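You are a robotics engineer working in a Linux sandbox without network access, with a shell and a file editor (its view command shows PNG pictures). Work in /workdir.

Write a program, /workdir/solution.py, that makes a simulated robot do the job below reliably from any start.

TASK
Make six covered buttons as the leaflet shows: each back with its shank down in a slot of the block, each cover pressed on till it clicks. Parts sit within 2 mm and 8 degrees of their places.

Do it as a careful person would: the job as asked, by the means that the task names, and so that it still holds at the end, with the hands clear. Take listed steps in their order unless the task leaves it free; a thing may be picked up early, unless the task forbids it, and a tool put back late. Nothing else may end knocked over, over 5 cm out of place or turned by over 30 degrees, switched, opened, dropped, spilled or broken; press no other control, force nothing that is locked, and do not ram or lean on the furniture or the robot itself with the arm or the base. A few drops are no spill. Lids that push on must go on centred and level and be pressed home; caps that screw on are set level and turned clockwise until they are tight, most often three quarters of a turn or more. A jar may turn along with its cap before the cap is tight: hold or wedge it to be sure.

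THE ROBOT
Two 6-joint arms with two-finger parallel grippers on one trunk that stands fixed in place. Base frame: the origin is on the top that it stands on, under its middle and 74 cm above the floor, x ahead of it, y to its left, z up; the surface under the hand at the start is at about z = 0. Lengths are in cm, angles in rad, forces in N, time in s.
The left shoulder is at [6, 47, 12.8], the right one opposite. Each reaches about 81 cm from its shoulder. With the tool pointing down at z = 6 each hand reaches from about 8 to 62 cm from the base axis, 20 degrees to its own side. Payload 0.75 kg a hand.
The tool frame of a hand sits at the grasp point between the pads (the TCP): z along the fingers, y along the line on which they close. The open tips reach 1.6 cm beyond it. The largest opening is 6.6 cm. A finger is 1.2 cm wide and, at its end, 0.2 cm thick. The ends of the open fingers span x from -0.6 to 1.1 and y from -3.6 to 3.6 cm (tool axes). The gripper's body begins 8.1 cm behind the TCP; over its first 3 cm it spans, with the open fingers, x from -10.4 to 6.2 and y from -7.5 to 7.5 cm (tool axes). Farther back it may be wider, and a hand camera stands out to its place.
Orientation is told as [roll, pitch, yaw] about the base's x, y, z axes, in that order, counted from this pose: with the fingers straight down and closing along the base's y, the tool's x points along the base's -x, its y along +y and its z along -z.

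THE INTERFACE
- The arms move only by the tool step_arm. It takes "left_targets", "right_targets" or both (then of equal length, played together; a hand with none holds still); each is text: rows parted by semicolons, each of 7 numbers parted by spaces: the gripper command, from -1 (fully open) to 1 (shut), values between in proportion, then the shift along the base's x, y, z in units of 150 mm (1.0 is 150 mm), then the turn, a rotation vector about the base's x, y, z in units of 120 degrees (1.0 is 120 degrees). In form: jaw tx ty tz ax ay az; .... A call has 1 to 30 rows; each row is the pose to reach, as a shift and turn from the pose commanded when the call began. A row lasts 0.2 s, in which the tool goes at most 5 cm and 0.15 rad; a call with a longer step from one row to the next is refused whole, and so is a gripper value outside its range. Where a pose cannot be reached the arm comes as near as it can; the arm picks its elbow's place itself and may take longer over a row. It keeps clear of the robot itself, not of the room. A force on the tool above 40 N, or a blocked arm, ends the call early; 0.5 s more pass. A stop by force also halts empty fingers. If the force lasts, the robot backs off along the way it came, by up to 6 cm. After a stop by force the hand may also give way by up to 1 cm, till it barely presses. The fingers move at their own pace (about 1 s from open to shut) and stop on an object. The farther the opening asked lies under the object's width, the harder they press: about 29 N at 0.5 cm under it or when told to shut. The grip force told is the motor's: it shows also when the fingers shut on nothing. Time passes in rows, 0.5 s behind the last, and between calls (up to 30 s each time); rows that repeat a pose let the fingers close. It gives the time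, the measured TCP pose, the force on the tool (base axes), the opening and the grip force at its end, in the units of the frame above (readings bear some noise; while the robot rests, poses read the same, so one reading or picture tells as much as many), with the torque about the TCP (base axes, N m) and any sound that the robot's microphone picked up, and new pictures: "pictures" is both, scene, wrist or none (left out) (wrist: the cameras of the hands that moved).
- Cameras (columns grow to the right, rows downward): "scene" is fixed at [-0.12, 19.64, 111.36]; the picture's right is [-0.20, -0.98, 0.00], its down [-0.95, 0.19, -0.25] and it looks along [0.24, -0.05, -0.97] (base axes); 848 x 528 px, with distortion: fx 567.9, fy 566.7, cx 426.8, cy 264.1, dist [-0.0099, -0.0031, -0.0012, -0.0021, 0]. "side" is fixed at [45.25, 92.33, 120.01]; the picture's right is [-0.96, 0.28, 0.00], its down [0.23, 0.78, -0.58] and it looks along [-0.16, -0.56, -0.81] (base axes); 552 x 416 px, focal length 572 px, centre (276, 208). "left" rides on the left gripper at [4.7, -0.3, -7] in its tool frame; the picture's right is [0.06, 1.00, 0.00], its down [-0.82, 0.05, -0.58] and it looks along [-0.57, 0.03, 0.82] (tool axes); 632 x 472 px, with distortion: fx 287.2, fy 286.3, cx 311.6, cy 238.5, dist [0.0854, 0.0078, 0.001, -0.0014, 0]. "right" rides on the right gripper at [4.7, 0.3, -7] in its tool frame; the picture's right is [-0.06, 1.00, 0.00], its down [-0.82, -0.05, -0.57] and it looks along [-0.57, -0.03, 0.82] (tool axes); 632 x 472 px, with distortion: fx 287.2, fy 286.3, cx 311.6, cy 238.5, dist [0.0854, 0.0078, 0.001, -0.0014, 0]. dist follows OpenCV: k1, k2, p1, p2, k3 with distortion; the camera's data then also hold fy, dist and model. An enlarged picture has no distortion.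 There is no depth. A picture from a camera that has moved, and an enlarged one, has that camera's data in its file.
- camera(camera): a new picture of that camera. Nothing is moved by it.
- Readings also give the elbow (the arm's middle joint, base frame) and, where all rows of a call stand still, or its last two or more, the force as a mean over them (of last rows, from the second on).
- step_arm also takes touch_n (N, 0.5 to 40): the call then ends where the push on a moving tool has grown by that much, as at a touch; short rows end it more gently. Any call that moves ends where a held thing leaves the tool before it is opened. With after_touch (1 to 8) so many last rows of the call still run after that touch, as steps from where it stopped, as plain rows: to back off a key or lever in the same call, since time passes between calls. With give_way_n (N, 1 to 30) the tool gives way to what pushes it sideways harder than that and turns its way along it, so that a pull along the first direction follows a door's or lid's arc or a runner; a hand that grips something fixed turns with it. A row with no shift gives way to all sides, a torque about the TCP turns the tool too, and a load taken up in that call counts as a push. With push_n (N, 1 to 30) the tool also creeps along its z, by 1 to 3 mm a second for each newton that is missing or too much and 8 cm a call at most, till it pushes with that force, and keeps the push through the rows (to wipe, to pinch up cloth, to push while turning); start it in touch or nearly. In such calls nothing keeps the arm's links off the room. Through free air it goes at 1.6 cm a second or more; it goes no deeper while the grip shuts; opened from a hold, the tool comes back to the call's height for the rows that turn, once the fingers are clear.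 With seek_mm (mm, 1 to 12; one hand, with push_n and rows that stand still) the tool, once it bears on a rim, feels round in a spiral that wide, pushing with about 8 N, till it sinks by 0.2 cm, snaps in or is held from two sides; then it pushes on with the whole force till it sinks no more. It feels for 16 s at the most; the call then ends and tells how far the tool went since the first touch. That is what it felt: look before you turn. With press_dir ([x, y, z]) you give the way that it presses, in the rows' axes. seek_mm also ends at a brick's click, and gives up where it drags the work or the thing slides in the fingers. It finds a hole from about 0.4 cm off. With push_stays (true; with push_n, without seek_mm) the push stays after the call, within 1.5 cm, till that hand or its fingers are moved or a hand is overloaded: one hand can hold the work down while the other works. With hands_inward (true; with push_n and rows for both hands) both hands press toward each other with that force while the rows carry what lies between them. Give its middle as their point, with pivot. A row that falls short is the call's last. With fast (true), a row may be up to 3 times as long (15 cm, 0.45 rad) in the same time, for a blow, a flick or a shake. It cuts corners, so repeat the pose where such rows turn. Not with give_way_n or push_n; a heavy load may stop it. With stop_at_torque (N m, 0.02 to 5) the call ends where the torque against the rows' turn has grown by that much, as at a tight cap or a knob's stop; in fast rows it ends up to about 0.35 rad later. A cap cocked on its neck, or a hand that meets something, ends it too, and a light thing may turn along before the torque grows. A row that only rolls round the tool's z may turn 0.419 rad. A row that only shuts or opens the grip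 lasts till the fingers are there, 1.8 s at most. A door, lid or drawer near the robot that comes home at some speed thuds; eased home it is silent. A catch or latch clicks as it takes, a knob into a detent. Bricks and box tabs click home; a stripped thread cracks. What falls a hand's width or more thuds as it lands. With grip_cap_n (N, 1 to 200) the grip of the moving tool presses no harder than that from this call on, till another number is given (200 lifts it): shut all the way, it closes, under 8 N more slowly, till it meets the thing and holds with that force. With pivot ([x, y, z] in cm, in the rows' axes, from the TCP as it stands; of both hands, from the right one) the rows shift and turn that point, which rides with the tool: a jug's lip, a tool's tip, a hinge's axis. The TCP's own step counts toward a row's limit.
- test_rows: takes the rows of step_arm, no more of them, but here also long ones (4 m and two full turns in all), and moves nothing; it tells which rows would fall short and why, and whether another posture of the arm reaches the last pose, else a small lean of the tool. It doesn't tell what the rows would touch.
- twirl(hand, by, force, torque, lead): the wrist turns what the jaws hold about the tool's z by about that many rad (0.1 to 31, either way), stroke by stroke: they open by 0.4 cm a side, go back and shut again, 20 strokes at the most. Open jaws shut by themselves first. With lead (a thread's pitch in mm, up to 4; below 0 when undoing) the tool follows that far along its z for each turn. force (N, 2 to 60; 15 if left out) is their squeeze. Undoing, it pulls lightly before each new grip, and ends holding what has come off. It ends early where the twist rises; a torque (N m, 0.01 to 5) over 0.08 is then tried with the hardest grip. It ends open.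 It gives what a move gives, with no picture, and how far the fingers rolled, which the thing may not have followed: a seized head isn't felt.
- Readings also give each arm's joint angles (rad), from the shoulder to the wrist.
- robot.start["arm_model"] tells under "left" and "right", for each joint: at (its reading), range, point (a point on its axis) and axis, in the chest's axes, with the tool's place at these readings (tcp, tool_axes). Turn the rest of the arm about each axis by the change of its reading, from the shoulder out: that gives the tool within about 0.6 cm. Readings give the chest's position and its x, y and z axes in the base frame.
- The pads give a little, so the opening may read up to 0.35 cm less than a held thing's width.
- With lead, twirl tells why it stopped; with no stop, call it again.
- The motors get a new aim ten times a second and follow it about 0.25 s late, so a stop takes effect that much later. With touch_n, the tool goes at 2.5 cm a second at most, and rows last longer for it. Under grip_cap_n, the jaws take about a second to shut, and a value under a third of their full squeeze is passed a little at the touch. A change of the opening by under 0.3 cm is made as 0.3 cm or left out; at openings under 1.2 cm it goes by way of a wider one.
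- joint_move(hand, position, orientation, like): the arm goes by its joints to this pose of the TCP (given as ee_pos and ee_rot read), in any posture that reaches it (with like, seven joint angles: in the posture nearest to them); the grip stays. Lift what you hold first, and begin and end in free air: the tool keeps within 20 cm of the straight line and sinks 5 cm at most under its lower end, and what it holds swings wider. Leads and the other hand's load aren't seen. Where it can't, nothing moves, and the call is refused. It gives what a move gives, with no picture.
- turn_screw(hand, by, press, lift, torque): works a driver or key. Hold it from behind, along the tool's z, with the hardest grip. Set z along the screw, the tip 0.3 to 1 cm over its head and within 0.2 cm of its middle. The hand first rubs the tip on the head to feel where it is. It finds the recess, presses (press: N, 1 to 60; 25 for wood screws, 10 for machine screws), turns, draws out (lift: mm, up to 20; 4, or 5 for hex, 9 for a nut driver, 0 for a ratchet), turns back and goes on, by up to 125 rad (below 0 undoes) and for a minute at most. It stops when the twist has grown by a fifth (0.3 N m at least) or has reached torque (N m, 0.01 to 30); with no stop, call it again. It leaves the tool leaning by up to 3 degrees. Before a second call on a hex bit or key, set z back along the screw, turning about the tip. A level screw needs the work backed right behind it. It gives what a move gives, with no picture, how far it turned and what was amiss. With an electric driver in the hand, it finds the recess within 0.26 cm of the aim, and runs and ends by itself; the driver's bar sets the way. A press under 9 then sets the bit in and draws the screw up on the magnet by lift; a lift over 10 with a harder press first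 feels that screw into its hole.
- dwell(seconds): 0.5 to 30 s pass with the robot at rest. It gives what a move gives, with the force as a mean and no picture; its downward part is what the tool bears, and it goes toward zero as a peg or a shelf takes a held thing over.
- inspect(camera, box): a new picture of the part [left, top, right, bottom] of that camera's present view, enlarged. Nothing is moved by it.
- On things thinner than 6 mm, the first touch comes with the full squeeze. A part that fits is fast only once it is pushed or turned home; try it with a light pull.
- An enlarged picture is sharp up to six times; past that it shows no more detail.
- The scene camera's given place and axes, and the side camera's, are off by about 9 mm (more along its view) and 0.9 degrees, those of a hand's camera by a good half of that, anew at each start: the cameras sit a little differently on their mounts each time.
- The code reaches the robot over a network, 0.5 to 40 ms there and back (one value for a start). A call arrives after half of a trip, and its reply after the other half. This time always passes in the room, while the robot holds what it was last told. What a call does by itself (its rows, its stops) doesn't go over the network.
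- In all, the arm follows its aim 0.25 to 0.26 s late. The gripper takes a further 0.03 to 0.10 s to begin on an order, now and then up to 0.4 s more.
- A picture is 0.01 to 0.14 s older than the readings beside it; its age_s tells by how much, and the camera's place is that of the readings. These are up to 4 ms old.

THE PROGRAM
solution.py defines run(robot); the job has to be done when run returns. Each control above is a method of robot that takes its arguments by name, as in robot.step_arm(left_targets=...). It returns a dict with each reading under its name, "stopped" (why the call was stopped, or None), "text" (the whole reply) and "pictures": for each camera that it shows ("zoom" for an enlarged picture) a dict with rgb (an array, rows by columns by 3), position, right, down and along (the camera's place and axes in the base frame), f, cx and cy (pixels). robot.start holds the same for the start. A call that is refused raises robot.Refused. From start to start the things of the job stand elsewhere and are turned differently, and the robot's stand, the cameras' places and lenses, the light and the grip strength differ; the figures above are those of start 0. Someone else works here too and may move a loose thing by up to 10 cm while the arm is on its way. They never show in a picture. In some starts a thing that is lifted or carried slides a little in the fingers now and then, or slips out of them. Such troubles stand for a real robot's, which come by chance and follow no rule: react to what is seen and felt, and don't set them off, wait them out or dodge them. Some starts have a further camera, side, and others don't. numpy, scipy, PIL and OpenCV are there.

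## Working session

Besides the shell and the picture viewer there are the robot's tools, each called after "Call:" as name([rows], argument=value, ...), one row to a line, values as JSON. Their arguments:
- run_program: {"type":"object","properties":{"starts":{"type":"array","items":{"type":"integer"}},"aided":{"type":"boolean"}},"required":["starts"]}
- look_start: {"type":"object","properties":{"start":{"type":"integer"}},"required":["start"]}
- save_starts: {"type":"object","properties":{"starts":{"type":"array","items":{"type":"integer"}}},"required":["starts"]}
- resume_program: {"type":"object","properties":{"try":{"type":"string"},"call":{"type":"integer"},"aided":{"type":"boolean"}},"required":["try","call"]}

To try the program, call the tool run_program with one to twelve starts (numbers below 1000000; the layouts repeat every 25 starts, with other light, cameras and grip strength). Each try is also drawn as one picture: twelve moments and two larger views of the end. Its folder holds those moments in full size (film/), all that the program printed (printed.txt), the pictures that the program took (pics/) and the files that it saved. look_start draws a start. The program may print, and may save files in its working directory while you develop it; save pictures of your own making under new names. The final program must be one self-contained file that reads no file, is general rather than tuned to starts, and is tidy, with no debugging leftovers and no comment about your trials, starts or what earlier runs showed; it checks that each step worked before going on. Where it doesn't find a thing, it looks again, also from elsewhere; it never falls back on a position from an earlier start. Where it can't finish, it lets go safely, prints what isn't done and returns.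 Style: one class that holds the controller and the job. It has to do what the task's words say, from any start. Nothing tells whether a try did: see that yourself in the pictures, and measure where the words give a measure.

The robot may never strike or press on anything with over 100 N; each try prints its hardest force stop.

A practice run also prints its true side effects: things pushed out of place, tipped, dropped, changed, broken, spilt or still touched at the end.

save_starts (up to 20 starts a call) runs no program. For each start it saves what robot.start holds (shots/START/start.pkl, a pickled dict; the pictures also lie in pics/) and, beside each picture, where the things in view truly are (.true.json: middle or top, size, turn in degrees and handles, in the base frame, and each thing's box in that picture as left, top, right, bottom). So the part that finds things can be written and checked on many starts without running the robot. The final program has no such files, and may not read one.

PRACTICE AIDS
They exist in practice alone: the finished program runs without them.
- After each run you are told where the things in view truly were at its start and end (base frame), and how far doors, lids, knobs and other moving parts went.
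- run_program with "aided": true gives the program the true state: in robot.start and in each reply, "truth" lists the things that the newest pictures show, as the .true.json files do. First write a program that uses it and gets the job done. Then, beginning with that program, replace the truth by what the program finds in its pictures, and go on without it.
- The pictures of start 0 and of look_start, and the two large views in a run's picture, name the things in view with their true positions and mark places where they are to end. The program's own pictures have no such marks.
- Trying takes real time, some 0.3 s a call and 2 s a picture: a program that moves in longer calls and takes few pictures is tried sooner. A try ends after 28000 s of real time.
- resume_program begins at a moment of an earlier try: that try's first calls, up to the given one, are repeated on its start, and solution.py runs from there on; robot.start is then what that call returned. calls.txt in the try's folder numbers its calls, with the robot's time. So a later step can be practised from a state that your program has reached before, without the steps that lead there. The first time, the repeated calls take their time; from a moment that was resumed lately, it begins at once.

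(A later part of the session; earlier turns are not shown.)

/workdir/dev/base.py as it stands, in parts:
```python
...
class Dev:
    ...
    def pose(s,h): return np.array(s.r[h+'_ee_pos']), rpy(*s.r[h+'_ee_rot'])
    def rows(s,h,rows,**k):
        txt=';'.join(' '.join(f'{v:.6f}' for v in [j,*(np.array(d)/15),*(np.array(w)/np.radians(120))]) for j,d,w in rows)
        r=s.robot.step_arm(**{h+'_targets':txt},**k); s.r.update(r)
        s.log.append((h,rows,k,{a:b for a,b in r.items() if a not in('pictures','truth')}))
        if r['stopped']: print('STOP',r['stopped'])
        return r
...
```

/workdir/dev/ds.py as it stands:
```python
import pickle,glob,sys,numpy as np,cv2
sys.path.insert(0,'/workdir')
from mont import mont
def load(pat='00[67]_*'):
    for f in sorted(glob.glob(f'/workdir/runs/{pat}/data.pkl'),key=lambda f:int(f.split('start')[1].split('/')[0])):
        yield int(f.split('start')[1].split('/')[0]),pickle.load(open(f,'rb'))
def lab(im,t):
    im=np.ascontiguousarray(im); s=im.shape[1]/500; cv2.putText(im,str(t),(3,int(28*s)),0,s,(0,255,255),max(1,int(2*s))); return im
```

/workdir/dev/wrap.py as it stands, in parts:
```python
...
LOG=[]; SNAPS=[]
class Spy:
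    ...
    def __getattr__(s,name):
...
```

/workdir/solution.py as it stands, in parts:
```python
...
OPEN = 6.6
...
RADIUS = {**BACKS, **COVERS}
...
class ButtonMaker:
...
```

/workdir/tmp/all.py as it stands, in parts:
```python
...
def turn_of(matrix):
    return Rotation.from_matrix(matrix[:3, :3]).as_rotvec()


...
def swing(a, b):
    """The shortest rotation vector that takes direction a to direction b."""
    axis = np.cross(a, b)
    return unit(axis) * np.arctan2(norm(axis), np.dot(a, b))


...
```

View /workdir/tmp/m.png

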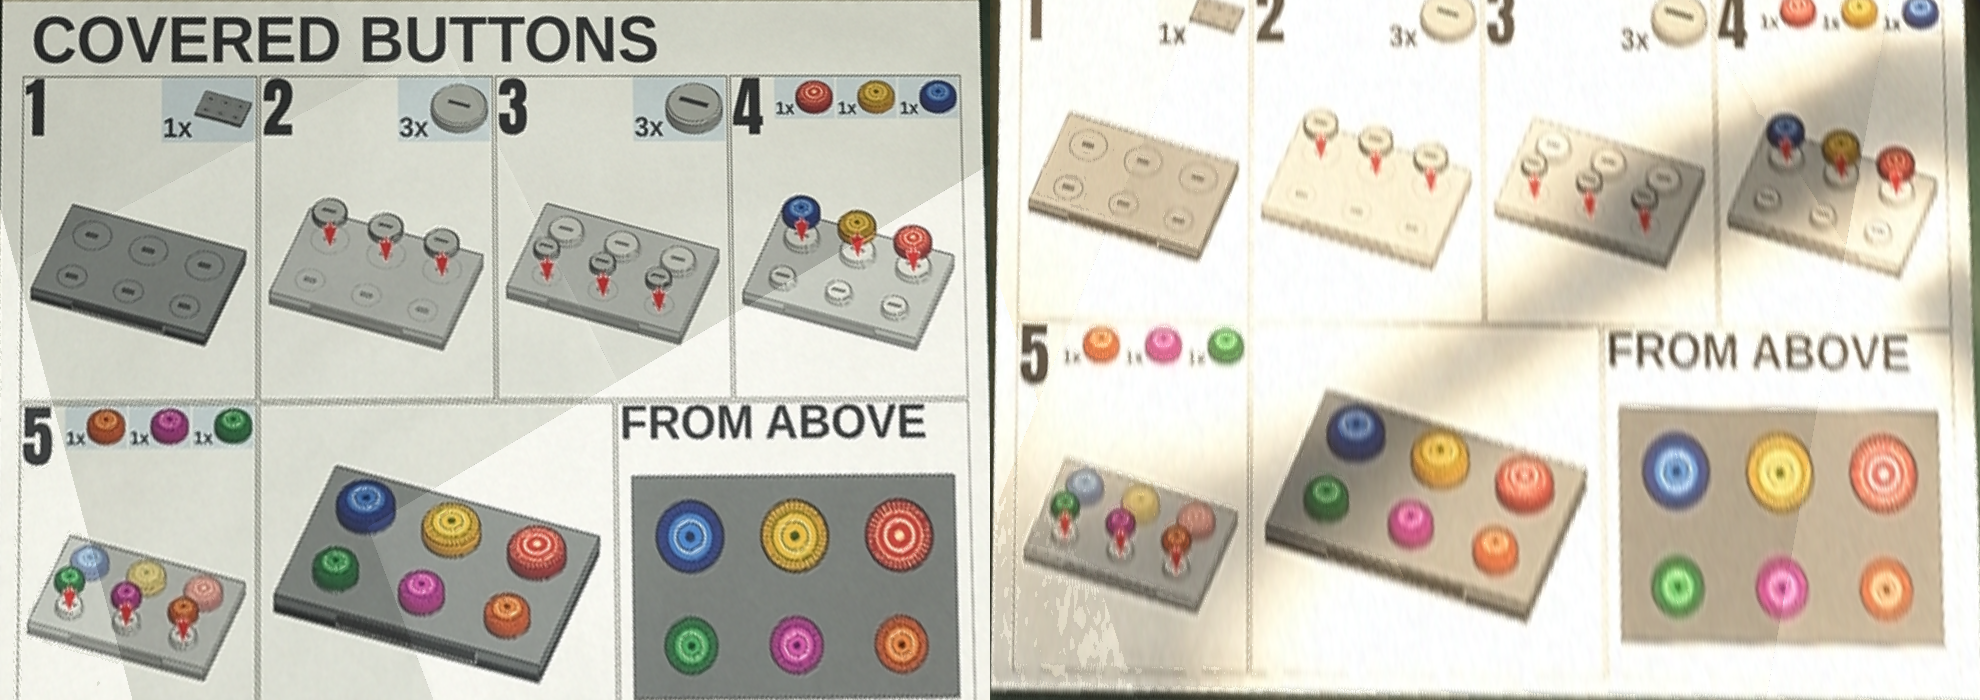

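```bash
cd /workdir/dev && cat > slides.py <<'E'
from lib import *
import sys
for d in sorted(glob.glob('/workdir/runs/'+sys.argv[1])):
    S=pickle.load(open(d+'/snaps.pkl','rb')); out=[]
    for i in range(len(S)-1):
        a,b=S[i]['self']['arms']['left'].held,S[i+1]['self']['arms']['left'].held
        if a and b and a.kind==b.kind:
            dp=norm((a.pose-b.pose)[:3,3]); da=np.degrees(norm(swing(a.pose[:3,2],b.pose[:3,2]))); dy=np.degrees(norm(turn_of(a.pose@inv(b.pose))))
            if dp>0.35 or da>9 or (dy>9 and 'back' in a.kind): out.append(f'{i}:{a.kind[:7]} {np.round((b.pose-a.pose)[:3,3],2)} t{da:.0f} a{dy:.0f}')
    print(d[-12:],'; '.join(out))
E
python slides.py '01[56]*'
```

```text
s/015_start0 21:large b [-0.06  0.01 -0.03] t1 a13
s/015_start1 
/015_start10 26:large b [-0.01  0.    0.05] t1 a15; 58:red cov [-0.28  0.03  0.25] t2 a2
/015_start19 
s/015_start2 42:small b [-0.12  0.07 -0.07] t1 a15
/015_start20 
/015_start21 
/015_start24 
s/015_start5 
s/015_start6 26:large b [-0.03  0.05 -0.16] t2 a15; 37:small b [-0.17  0.11  0.38] t11 a11
s/015_start7 
s/015_start9 
016_start103 
016_start108 
016_start111 31:small b [0.08 0.04 0.01] t1 a21; 41:small b [-0.01  0.05 -0.06] t2 a9
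016_start112 21:large b [ 0.07  0.03 -0.  ] t1 a10
016_start113 46:red cov [ 0.36  0.04 -0.04] t1 a1
016_start114 
016_start115 
016_start116 26:large b [-0.08  0.03  0.02] t1 a10
016_start117 
016_start118 
016_start122 16:large b [-0.02  0.03 -0.  ] t0 a13; 26:large b [0.   0.04 0.04] t0 a12; 36:small b [0.05 0.05 0.02] t1 a10
016_start123 
```

```bash
cd /workdir && cat > dev/inject.py <<'E'

import random
RNG=random.Random(int(1e6*time.time())%99991); INJ=dict(on=None,n=0,P=0.3,MAX=6)
_travel=ButtonMaker.travel
def travel(self,hand,goal,height):
    arm=self.arms[hand]
    if arm.held and INJ['n']<INJ['MAX'] and RNG.random()<INJ['P']:
        INJ['on']=(hand,1-2*(2*RADIUS[arm.held.kind]+.6)/OPEN); INJ['n']+=1; LOG.append(f'{self.robot.n} INJECT {hand} {arm.held.kind}')
    try: return _travel(self,hand,goal,height)
    finally: INJ['on']=None
ButtonMaker.travel=travel
def step_arm(s,**k):
    if INJ['on']:
        hand,jaw=INJ['on']; INJ['on']=None; rows=k[hand+'_targets'].split(';'); i=RNG.randrange(0,max(1,len(rows)-6))
        for j in range(i,min(i+3,len(rows)-1)): rows[j]=' '.join([f'{jaw:.3f}']+rows[j].split()[1:])
        k[hand+'_targets']=';'.join(rows); LOG.append(f'{s.n} INJECT row {i} of {len(rows)}')
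    return Spy.__getattr__(s,'step_arm')(**k)
Spy.step_arm=step_arm
E
cat src/*.py dev/wrap.py dev/inject.py > solution.py && python -c "import solution"
```

```text
(no output)
```

Call:
run_program(starts=[204,209,215,221,222,227], aided=true)

```text
start 204: the program ran to its end; ended at 1852 s after 894 calls; force stops 0; side effects: none; picture: runs/017_start204/film.png
truly, at the start (base frame, cm): large button back middle [43.1, 56.8, 0.8], turned -86.0 degrees; large button back middle [37.7, 39.0, 1.6], turned 0.0 degrees; large button back middle [33.9, 56.5, 0.8], turned -103.0 degrees; small button back middle [37.7, 46.2, 1.6], turned 0.0 degrees; small button back middle [30.2, 29.2, 1.6], turned -58.0 degrees; small button back middle [48.0, 41.3, 0.8], turned -29.0 degrees; blue button cover middle [19.3, -21.0, 0.7], turned -130.0 degrees; yellow button cover middle [36.1, -3.4, 1.5], turned -172.0 degrees; red button cover middle [15.6, -5.4, 0.7], turned -24.0 degrees; green button cover middle [30.6, -20.5, 1.5], turned -90.0 degrees; pink button cover middle [38.6, -13.3, 1.5], turned -90.0 degrees; orange button cover middle [29.4, -13.1, 1.5], turned 32.0 degrees; orange neckerchief middle [36.4, -47.4, 2.0], its own corners [[34.7, -60.5, 0.1], [40.9, -47.5, 0.1], [42.8, -33.0, 0.1], [24.0, -45.4, 0.1]], 24% lying open; back board middle [33.7, 39.0, 0.8], turned -90.0 degrees; button block middle [33.7, 14.0, 1.0], turned -90.0 degrees; cover board middle [34.6, -13.3, 0.4], turned -90.0 degrees
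truly, at the end (base frame, cm): large button back middle [36.8, 20.8, 2.0], turned -90.0 degrees; large button back middle [36.8, 7.2, 2.0], turned 90.0 degrees; large button back middle [36.8, 14.0, 2.0], turned -90.0 degrees; small button back middle [33.2, 26.2, 0.8], turned -140.0 degrees; small button back middle [30.2, 7.2, 2.0], turned -90.0 degrees; small button back middle [30.2, 14.0, 2.0], turned -90.0 degrees; blue button cover middle [36.8, 20.8, 2.8], turned 109.0 degrees; yellow button cover middle [36.8, 14.0, 2.8], turned -156.0 degrees; red button cover middle [36.8, 7.2, 2.8], turned -12.0 degrees; green button cover middle [30.7, -20.5, 1.5], turned -90.0 degrees; pink button cover middle [30.2, 14.0, 2.8], turned -46.0 degrees; orange button cover middle [30.2, 7.2, 2.8], turned 51.0 degrees; orange neckerchief middle [36.4, -47.4, 2.0], its own corners [[34.7, -60.5, 0.1], [40.9, -47.5, 0.1], [42.8, -33.0, 0.1], [24.0, -45.4, 0.1]], 24% lying open; back board middle [33.8, 38.7, 0.8], turned -89.0 degrees; yellow t-shirt middle [32.5, 78.0, 2.2], its own corners (two of the hem, then the upper outer ends) [[37.5, 80.3, 0.3], [32.1, 77.4, 0.2], [29.3, 84.2, 0.1], [36.9, 66.5, 0.1]], the middle of its top edge [28.0, 74.5, 0.2], 22% lying open; button block middle [33.7, 14.0, 1.0], turned -90.0 degrees
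Setback: the small back does not sit well in the fingers.
Setback: the small back is not where it was seen.
Setback: the small back does not sit well in the fingers.
Setback: no small back is to be seen.
Setback: no small back is to be seen.
Setback: no small back is to be seen.
Setback: the small back is not where it was seen.
Setback: no small back is to be seen.
Setback: the red cover does not sit well in the fingers.
Setback: the blue cover is not where it was seen.
Setback: the blue cover is not where it was seen.
Setback: the orange cover is not where it was seen.
Setback: the orange cover does not sit well in the fingers.
Not done: small back (slot 4), green cover (slot 4)
2117 s real, 317 pictures

start 209: the program ran to its end; ended at 1817 s after 838 calls; force stops 0; side effects: none; picture: runs/017_start209/film.png
truly, at the start (base frame, cm): large button back middle [19.9, 50.3, 0.8], turned 34.0 degrees; large button back middle [37.7, 44.0, 1.6], turned 0.0 degrees; large button back middle [27.3, 54.3, 1.6], turned -136.0 degrees; small button back middle [37.7, 51.2, 1.6], turned 0.0 degrees; small button back middle [50.0, 54.7, 0.8], turned 74.0 degrees; small button back middle [30.2, 62.5, 0.8], turned -26.0 degrees; blue button cover middle [56.5, -16.1, 0.7], turned 62.0 degrees; yellow button cover middle [24.3, -24.5, 0.7], turned -76.0 degrees; red button cover middle [19.2, 0.8, 0.7], turned -64.0 degrees; green button cover middle [30.4, -14.4, 1.5], turned -95.0 degrees; pink button cover middle [39.0, -8.0, 1.5], turned -95.0 degrees; orange button cover middle [19.6, 9.2, 0.7], turned 2.0 degrees; orange neckerchief middle [36.4, -42.4, 2.0], its own corners [[34.7, -55.5, 0.1], [40.9, -42.5, 0.1], [42.8, -28.0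, 0.1], [24.0, -40.4, 0.1]], 24% lying open; back board middle [33.7, 44.0, 0.8], turned -90.0 degrees; button block middle [33.7, 19.0, 1.0], turned -90.0 degrees; button leaflet middle [57.6, 18.3, 13.3], turned -87.0 degrees
truly, at the end (base frame, cm): large button back middle [36.8, 19.0, 2.0], turned -90.0 degrees; large button back middle [36.8, 12.2, 2.0], turned 89.0 degrees; large button back middle [36.8, 25.8, 2.0], turned 90.0 degrees; small button back middle [30.2, 12.2, 2.0], turned -90.0 degrees; small button back middle [30.2, 18.9, 2.0], turned 90.0 degrees; small button back middle [33.3, 46.7, 1.6], turned -117.0 degrees; blue button cover middle [36.8, 25.8, 2.8], turned 123.0 degrees; yellow button cover middle [36.8, 19.0, 2.8], turned -19.0 degrees; red button cover middle [36.8, 12.2, 2.8], turned -31.0 degrees; green button cover middle [30.4, -14.4, 1.5], turned -95.0 degrees; pink button cover middle [30.2, 18.9, 2.8], turned -35.0 degrees; orange button cover middle [30.2, 12.2, 2.8], turned 17.0 degrees; orange neckerchief middle [36.4, -42.4, 2.0], its own corners [[34.7, -55.5, 0.1], [40.9, -42.5, 0.1], [42.8, -28.0, 0.1], [24.0, -40.4, 0.1]], 24% lying open; back board middle [33.7, 44.0, 0.8], turned -90.0 degrees; button block middle [33.7, 19.0, 1.0], turned -90.0 degrees; yellow t-shirt middle [32.5, 83.0, 2.2], its own corners (two of the hem, then the upper outer ends) [[37.5, 85.3, 0.3], [32.1, 82.4, 0.2], [29.3, 89.2, 0.1], [36.9, 71.5, 0.1]], the middle of its top edge [28.0, 79.5, 0.2], 22% lying open
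Setback: the large back is not where it was seen.
Setback: the small back does not sit well in the fingers.
Setback: no small back is to be seen.
Setback: no small back is to be seen.
Setback: no small back is to be seen.
Setback: no small back is to be seen.
Setback: no small back is to be seen.
Setback: the small back is not where it was seen.
Setback: the small back is not where it was seen.
Not done: small back (slot 4), green cover (slot 4)
2088 s real, 315 pictures

start 215: the program ran to its end; ended at 2321 s after 1052 calls; force stops 5, the hardest at 61 N; side effects: none; picture: runs/017_start215/film.png
truly, at the start (base frame, cm): large button back middle [47.1, 37.5, 0.8], turned -170.0 degrees; large button back middle [37.7, 34.0, 1.6], turned 0.0 degrees; large button back middle [14.7, 19.0, 0.8], turned -132.0 degrees; small button back middle [37.7, 41.2, 1.6], turned 0.0 degrees; small button back middle [58.0, 42.6, 0.8], turned 170.0 degrees; small button back middle [40.1, 58.8, 0.8], turned 144.0 degrees; blue button cover middle [54.3, -19.7, 0.7], turned -154.0 degrees; yellow button cover middle [18.4, 3.0, 0.7], turned -176.0 degrees; red button cover middle [29.7, -16.0, 1.5], turned -90.0 degrees; green button cover middle [29.7, -23.2, 1.5], turned -90.0 degrees; pink button cover middle [37.7, -16.0, 1.5], turned -90.0 degrees; orange button cover middle [47.3, -20.3, 0.7], turned -176.0 degrees; cover board middle [33.7, -16.0, 0.4], turned -90.0 degrees; button block middle [33.7, 9.0, 1.0], turned -90.0 degrees; back board middle [33.7, 34.0, 0.8], turned -90.0 degrees; button leaflet middle [56.9, 11.0, 13.3], turned -95.0 degrees
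truly, at the end (base frame, cm): large button back middle [36.8, 15.9, 2.0], turned -90.0 degrees; large button back middle [36.8, 9.0, 2.0], turned 91.0 degrees; large button back middle [36.8, 2.2, 2.0], turned -89.0 degrees; small button back middle [30.2, 2.2, 2.0], turned 90.0 degrees; small button back middle [37.4, 21.6, 0.8], turned 118.0 degrees; small button back middle [30.2, 9.1, 2.0], turned 90.0 degrees; blue button cover middle [36.8, 15.9, 2.8], turned -153.0 degrees; yellow button cover middle [36.8, 9.0, 2.8], turned -145.0 degrees; red button cover middle [36.8, 2.2, 2.8], turned -135.0 degrees; green button cover middle [29.7, -23.2, 1.5], turned -90.0 degrees; pink button cover middle [30.2, 9.1, 2.8], turned -137.0 degrees; orange button cover middle [26.4, -2.0, 1.6], turned 24.0 degrees; orange neckerchief middle [36.4, -52.3, 2.0], its own corners [[34.8, -65.5, 0.1], [40.9, -52.4, 0.1], [42.8, -38.0, 0.1], [24.0, -50.4, 0.1]], 24% lying open; back board middle [33.8, 34.0, 0.8], turned -90.0 degrees; yellow t-shirt middle [32.5, 73.0, 2.2], its own corners (two of the hem, then the upper outer ends) [[37.5, 75.4, 0.3], [32.1, 72.4, 0.2], [29.2, 79.2, 0.1], [36.9, 61.5, 0.2]], the middle of its top edge [28.0, 69.5, 0.2], 22% lying open; cover board middle [33.7, -16.0, 0.4], turned -90.0 degrees
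Setback: the small back does not sit well in the fingers.
Setback: the small back does not sit well in the fingers.
Setback: the left arm was stopped: stopped in row 3 (left hand): the force on the tool passed its limit at 41 N (the readings are from after the stop); the commanded pose is now the measured one.
Setback: the left arm was stopped: stopped in row 3 (left hand): the force on the tool passed its limit at 49 N (the readings are from after the stop); the commanded pose is now the measured one.
Setback: the small back is not where it was seen.
Setback: the left arm was stopped: stopped in row 3 (left hand): the force on the tool passed its limit at 51 N (the readings are from after the stop); the commanded pose is now the measured one.
Setback: the left arm was stopped: stopped in row 2 (left hand): the force on the tool passed its limit at 61 N (the readings are from after the stop); the commanded pose is now the measured one.
Setback: the small back is not where it was seen.
Setback: the left arm was stopped: stopped in row 4 (left hand): the force on the tool passed its limit at 42 N (the readings are from after the stop); the commanded pose is now the measured one.
Setback: the small back is not where it was seen.
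Setback: the red cover is not where it was seen.
Setback: the red cover is not where it was seen.
Setback: the fingers do not get down beside the red cover.
Setback: the fingers do not get down beside the red cover.
Setback: the orange cover is not where it was seen.
Setback: the orange cover does not sit well in the fingers.
Setback: the orange cover is not where it was seen.
Setback: the orange cover is not where it was seen.
Setback: the orange cover is not where it was seen.
Setback: the orange cover is not where it was seen.
Setback: the orange cover is not where it was seen.
Setback: the orange cover is not where it was seen.
Not done: small back (slot 4), orange cover (slot 6), green cover (slot 4)
2705 s real, 381 pictures

start 221: the program ran to its end; ended at 1115 s after 608 calls; force stops 0; side effects: none; picture: runs/017_start221/film.png
truly, at the start (base frame, cm): large button back middle [11.2, 32.8, 0.8], turned -97.0 degrees; large button back middle [37.7, 39.0, 1.6], turned 0.0 degrees; large button back middle [20.6, 22.1, 0.8], turned -56.0 degrees; small button back middle [37.7, 46.2, 1.6], turned 0.0 degrees; small button back middle [18.4, 7.0, 0.8], turned -59.0 degrees; small button back middle [22.8, 36.7, 0.8], turned 48.0 degrees; blue button cover middle [52.5, -30.9, 0.7], turned -93.0 degrees; yellow button cover middle [35.4, -3.0, 1.5], turned -18.0 degrees; red button cover middle [40.6, -17.2, 1.5], turned -31.0 degrees; green button cover middle [29.7, -18.2, 1.5], turned -90.0 degrees; pink button cover middle [37.7, -11.0, 1.5], turned -90.0 degrees; orange button cover middle [13.0, -7.6, 0.7], turned -148.0 degrees; cover board middle [33.7, -11.0, 0.4], turned -90.0 degrees; button block middle [33.7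, 14.0, 1.0], turned -90.0 degrees; back board middle [33.7, 39.0, 0.8], turned -90.0 degrees; button leaflet middle [56.9, 11.4, 13.3], turned -80.0 degrees
truly, at the end (base frame, cm): large button back middle [36.8, 20.8, 2.0], turned -90.0 degrees; large button back middle [36.8, 14.0, 2.0], turned 90.0 degrees; large button back middle [36.8, 7.2, 2.0], turned 90.0 degrees; small button back middle [30.2, 20.9, 2.0], turned 90.0 degrees; small button back middle [30.2, 7.2, 2.0], turned 90.0 degrees; blue button cover middle [36.8, 20.8, 2.8], turned -3.0 degrees; yellow button cover middle [36.8, 14.0, 2.8], turned -18.0 degrees; red button cover middle [36.8, 7.2, 2.8], turned 28.0 degrees; green button cover middle [30.2, 20.9, 2.8], turned -30.0 degrees; pink button cover middle [30.2, 14.1, 2.8], turned -45.0 degrees; orange button cover middle [30.2, 7.2, 2.8], turned -116.0 degrees; orange neckerchief middle [36.4, -47.3, 2.0], its own corners [[34.8, -60.5, 0.1], [40.9, -47.4, 0.1], [42.8, -33.0, 0.1], [24.0, -45.4, 0.1]], 24% lying open; back board middle [33.3, 39.0, 0.8], turned -89.0 degrees; yellow t-shirt middle [32.5, 78.0, 2.2], its own corners (two of the hem, then the upper outer ends) [[37.5, 80.4, 0.3], [32.1, 77.4, 0.2], [29.2, 84.2, 0.1], [36.9, 66.5, 0.1]], the middle of its top edge [28.0, 74.5, 0.2], 22% lying open; button block middle [33.7, 14.0, 1.0], turned -90.0 degrees; cover board middle [33.7, -11.0, 0.4], turned -90.0 degrees
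Setback: the large back does not sit well in the fingers.
Setback: the large back does not sit well in the fingers.
Setback: the small back does not sit well in the fingers.
Setback: the small back does not sit well in the fingers.
Setback: the small back does not sit well in the fingers.
Setback: the small back does not sit well in the fingers.
All six buttons are made.
1293 s real, 162 pictures

start 222: the program ran to its end; ended at 2898 s after 1285 calls; force stops 1, the hardest at 40 N; side effects: none; picture: runs/017_start222/film.png
truly, at the start (base frame, cm): large button back middle [50.3, 54.4, 0.8], turned -15.0 degrees; large button back middle [37.7, 44.0, 1.6], turned 0.0 degrees; large button back middle [34.6, 64.6, 0.8], turned -50.0 degrees; small button back middle [37.7, 51.2, 1.6], turned 0.0 degrees; small button back middle [20.0, 34.5, 0.8], turned -55.0 degrees; small button back middle [17.8, 4.7, 0.8], turned 143.0 degrees; blue button cover middle [49.3, -22.8, 0.7], turned 99.0 degrees; yellow button cover middle [25.4, 4.4, 1.2], turned 159.0 degrees; red button cover middle [48.7, -11.0, 0.7], turned 140.0 degrees; green button cover middle [29.7, -13.2, 1.5], turned -90.0 degrees; pink button cover middle [37.7, -6.0, 1.5], turned -90.0 degrees; orange button cover middle [17.8, -13.8, 0.7], turned 102.0 degrees; cover board middle [33.7, -6.0, 0.4], turned -90.0 degrees; button block middle [33.7, 19.0, 1.0], turned -90.0 degrees; back board middle [33.7, 44.0, 0.8], turned -90.0 degrees; button leaflet middle [58.2, 19.7, 13.3], turned -103.0 degrees
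truly, at the end (base frame, cm): 
Setback: the large back does not sit well in the fingers.
Setback: the large back is not where it was seen.
Setback: the large back is not where it was seen.
Setback: the large back is not where it was seen.
Setback: the large back is not where it was seen.
Setback: the left arm was stopped: stopped in row 3 (left hand): the force on the tool passed its limit at 40 N (the readings are from after the stop); the commanded pose is now the measured one.
Setback: the large back is not where it was seen.
Setback: the large back is not where it was seen.
Setback: the large back is not where it was seen.
Setback: the small back does not sit well in the fingers.
Setback: no small back is to be seen.
Setback: no small back is to be seen.
Setback: no small back is to be seen.
Setback: no small back is to be seen.
Setback: the small back is not where it was seen.
Setback: no small back is to be seen.
Setback: no small back is to be seen.
Setback: the small back is not where it was seen.
Setback: the red cover is not where it was seen.
Setback: the red cover does not sit well in the fingers.
Not done: large back (slot 1), small back (slot 4), blue cover (slot 1), green cover (slot 4)
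3110 s real, 557 pictures

start 227: the program ran to its end; ended at 3644 s after 1533 calls; force stops 0; side effects: none; picture: runs/017_start227/film.png
truly, at the start (base frame, cm): large button back middle [13.5, 4.4, 0.8], turned -90.0 degrees; large button back middle [32.7, 34.0, 1.6], turned 0.0 degrees; large button back middle [45.0, 46.4, 0.8], turned 114.0 degrees; small button back middle [32.7, 41.2, 1.6], turned 0.0 degrees; small button back middle [17.9, 13.9, 0.8], turned 166.0 degrees; small button back middle [21.3, 34.0, 1.6], turned 6.0 degrees; blue button cover middle [38.6, -17.0, 1.1], turned 26.0 degrees; yellow button cover middle [28.9, -7.9, 1.5], turned -153.0 degrees; red button cover middle [8.9, -2.0, 0.7], turned 90.0 degrees; green button cover middle [24.7, -23.2, 1.5], turned -90.0 degrees; pink button cover middle [32.7, -16.0, 1.5], turned -90.0 degrees; orange button cover middle [14.6, -17.0, 0.7], turned -68.0 degrees; button block middle [28.7, 9.0, 1.0], turned -90.0 degrees; button leaflet middle [50.4, 9.6, 13.3], turned -95.0 degrees; cover board middle [28.7, -16.0, 0.4], turned -90.0 degrees; back board middle [28.7, 34.0, 0.8], turned -90.0 degrees
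truly, at the end (base frame, cm): large button back middle [13.6, -0.5, 0.8], turned 90.0 degrees; large button back middle [31.8, 2.1, 2.0], turned 90.0 degrees; large button back middle [31.8, 9.0, 2.0], turned 90.0 degrees; small button back middle [25.2, 9.0, 2.0], turned 91.0 degrees; small button back middle [25.2, 2.1, 2.0], turned -90.0 degrees; small button back middle [19.9, 36.7, 1.3], turned 8.0 degrees; blue button cover middle [38.6, -17.0, 1.1], turned 26.0 degrees; yellow button cover middle [31.8, 9.0, 2.8], turned -161.0 degrees; red button cover middle [31.8, 2.1, 2.8], turned 58.0 degrees; green button cover middle [24.7, -23.2, 1.5], turned -90.0 degrees; pink button cover middle [25.2, 9.0, 2.8], turned -57.0 degrees; orange button cover middle [25.2, 2.1, 2.8], turned -135.0 degrees; orange neckerchief middle [31.4, -52.4, 2.0], its own corners [[29.7, -65.5, 0.1], [35.9, -52.5, 0.1], [37.8, -38.0, 0.1], [19.0, -50.4, 0.1]], 24% lying open; back board middle [28.7, 34.0, 0.8], turned -90.0 degrees; yellow t-shirt middle [27.5, 73.0, 2.2], its own corners (two of the hem, then the upper outer ends) [[32.5, 75.3, 0.3], [27.1, 72.4, 0.2], [24.3, 79.2, 0.1], [31.9, 61.5, 0.1]], the middle of its top edge [23.0, 69.5, 0.2], 22% lying open; cover board middle [28.7, -16.0, 0.4], turned -90.0 degrees
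Setback: the large back does not sit well in the fingers.
Setback: no large back is to be seen.
Setback: the large back is not where it was seen.
Setback: the large back is not where it was seen.
Setback: the large back is not where it was seen.
Setback: no large back is to be seen.
Setback: no large back is to be seen.
Setback: no large back is to be seen.
Setback: no large back is to be seen.
Setback: the small back is not where it was seen.
Setback: the small back does not sit well in the fingers.
Setback: no small back is to be seen.
Setback: the small back is not where it was seen.
Setback: no small back is to be seen.
Setback: no small back is to be seen.
Setback: no small back is to be seen.
Setback: no small back is to be seen.
Setback: no small back is to be seen.
Setback: no small back is to be seen.
Setback: the orange cover is not where it was seen.
Setback: the orange cover does not sit well in the fingers.
Setback: the orange cover does not sit well in the fingers.
Setback: the fingers do not get down beside the orange cover.
Setback: the pink cover does not sit well in the fingers.
Not done: large back (slot 1), small back (slot 4), blue cover (slot 1), green cover (slot 4)
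3880 s real, 630 pictures
```

```bash
cd /workdir/dev && cat > drops.py <<'E'
import sys,glob,re
for d in sorted(glob.glob('/workdir/runs/'+sys.argv[1])):
    L=open(d+'/log.txt').read().split('\n'); prev=set(); pend=None; print(d[-12:])
    for l in L:
        if 'INJECT' in l:
            pend=(pend or '')+' '+l.replace('INJECT','')
        if 'TRUTH' in l:
            cur=set(x.strip() for x in l.split('TRUTH')[1].split(';'))
            if pend:
                k=' '.join(pend.split()[2:4]); print('  ',pend,'=>',[c for c in cur-prev if c.startswith(k) and not re.search(r'2\.0\d?\] T0',c)])
            pend=None; prev=cur
E
python drops.py '017*'; cd ..; grep -h ' ! ' runs/017*/log.txt | grep -v snap | grep -v stopped | cut -c1-200 | sed 's/^[0-9]* *//' | sort | uniq -c | sort -rn | head
```

```text
017_start204
    165  left small back 165  row 17 of 24 => ['small back [32.8, 26.7, 0.8] T31']
    208  left small back 208  row 9 of 28 => ['small back [33.2, 26.2, 0.8] T180']
    540  left red cover 540  row 8 of 18 => ['red cover [23.4, -1.1, 0.7] T0']
    648  right blue cover 648  row 7 of 14 => ['blue cover [13.1, -13.4, 0.7] T0']
    723  right orange cover 723  row 1 of 14 => ['orange cover [29.6, -13.0, 1.5] T0']
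    778  left orange cover 778  row 7 of 15 => ['orange cover [24.9, -0.2, 0.7] T0']
017_start209
    165  left small back 165  row 11 of 23 => ['small back [33.3, 46.7, 1.6] T180']
017_start215
    148  left small back 148  row 22 of 30 => ['small back [37.4, 21.6, 0.8] T31']
    173  left small back 173  row 0 of 28 => ['small back [39.4, 58.9, 0.8] T31']
    474  right red cover 474  row 3 of 14 => ['red cover [30.1, -16.0, 1.5] T0']
    506  right red cover 506  row 2 of 14 => ['red cover [30.1, -15.7, 1.5] T0']
    739  right orange cover 739  row 8 of 21 => ['orange cover [40.0, -15.4, 2.1] T24']
    800  left orange cover 800  row 11 of 22 => ['orange cover [26.4, -2.0, 1.6] T41']
017_start221
    34  left large back 34  row 20 of 30 => ['large back [31.3, 13.6, 2.8] T0']
    82  left large back 82  row 3 of 24 => []
    178  left small back 178  row 11 of 18 => ['small back [37.6, 46.2, 1.6] T0', 'small back [27.5, 19.9, 3.0] T43']
    202  left small back 202  row 2 of 30 => ['small back [28.4, 19.9, 2.8] T31']
    250  left small back 250  row 0 of 24 => ['small back [37.4, 46.2, 1.6] T0']
    275  left small back 275  row 1 of 24 => ['small back [37.3, 46.3, 1.6] T0']
017_start222
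    32  left large back 32  row 8 of 25 => ['large back [35.4, 33.9, 1.6] T180']
    521  left small back 521  row 10 of 18 => []
    1118  left red cover 1118  row 7 of 19 => []
017_start227
    38  left large back 38  row 4 of 16 => ['large back [13.6, -0.5, 0.8] T180']
    655  left small back 655  row 11 of 26 => ['small back [29.7, 28.0, 1.6] T0', 'small back [19.9, 36.7, 1.3] T153']
    1280  right orange cover 1280  row 0 of 13 => ['orange cover [14.8, -16.8, 0.7] T0']
    1336  left orange cover 1336  row 3 of 15 => ['orange cover [13.7, -9.6, 0.7] T0']
    1361  left orange cover 1361  row 4 of 15 => ['orange cover [13.6, -9.7, 0.7] T0']
    1471  left pink cover 1471  row 6 of 20 => ['pink cover [16.3, -4.8, 0.7] T0']
```

```bash
cd /workdir && cat src/*.py dev/wrap.py > solution.py && python -c "import solution"; rm -rf runs/00[3-9]_* ; du -sh runs
```

```text
2.8G	runs
```

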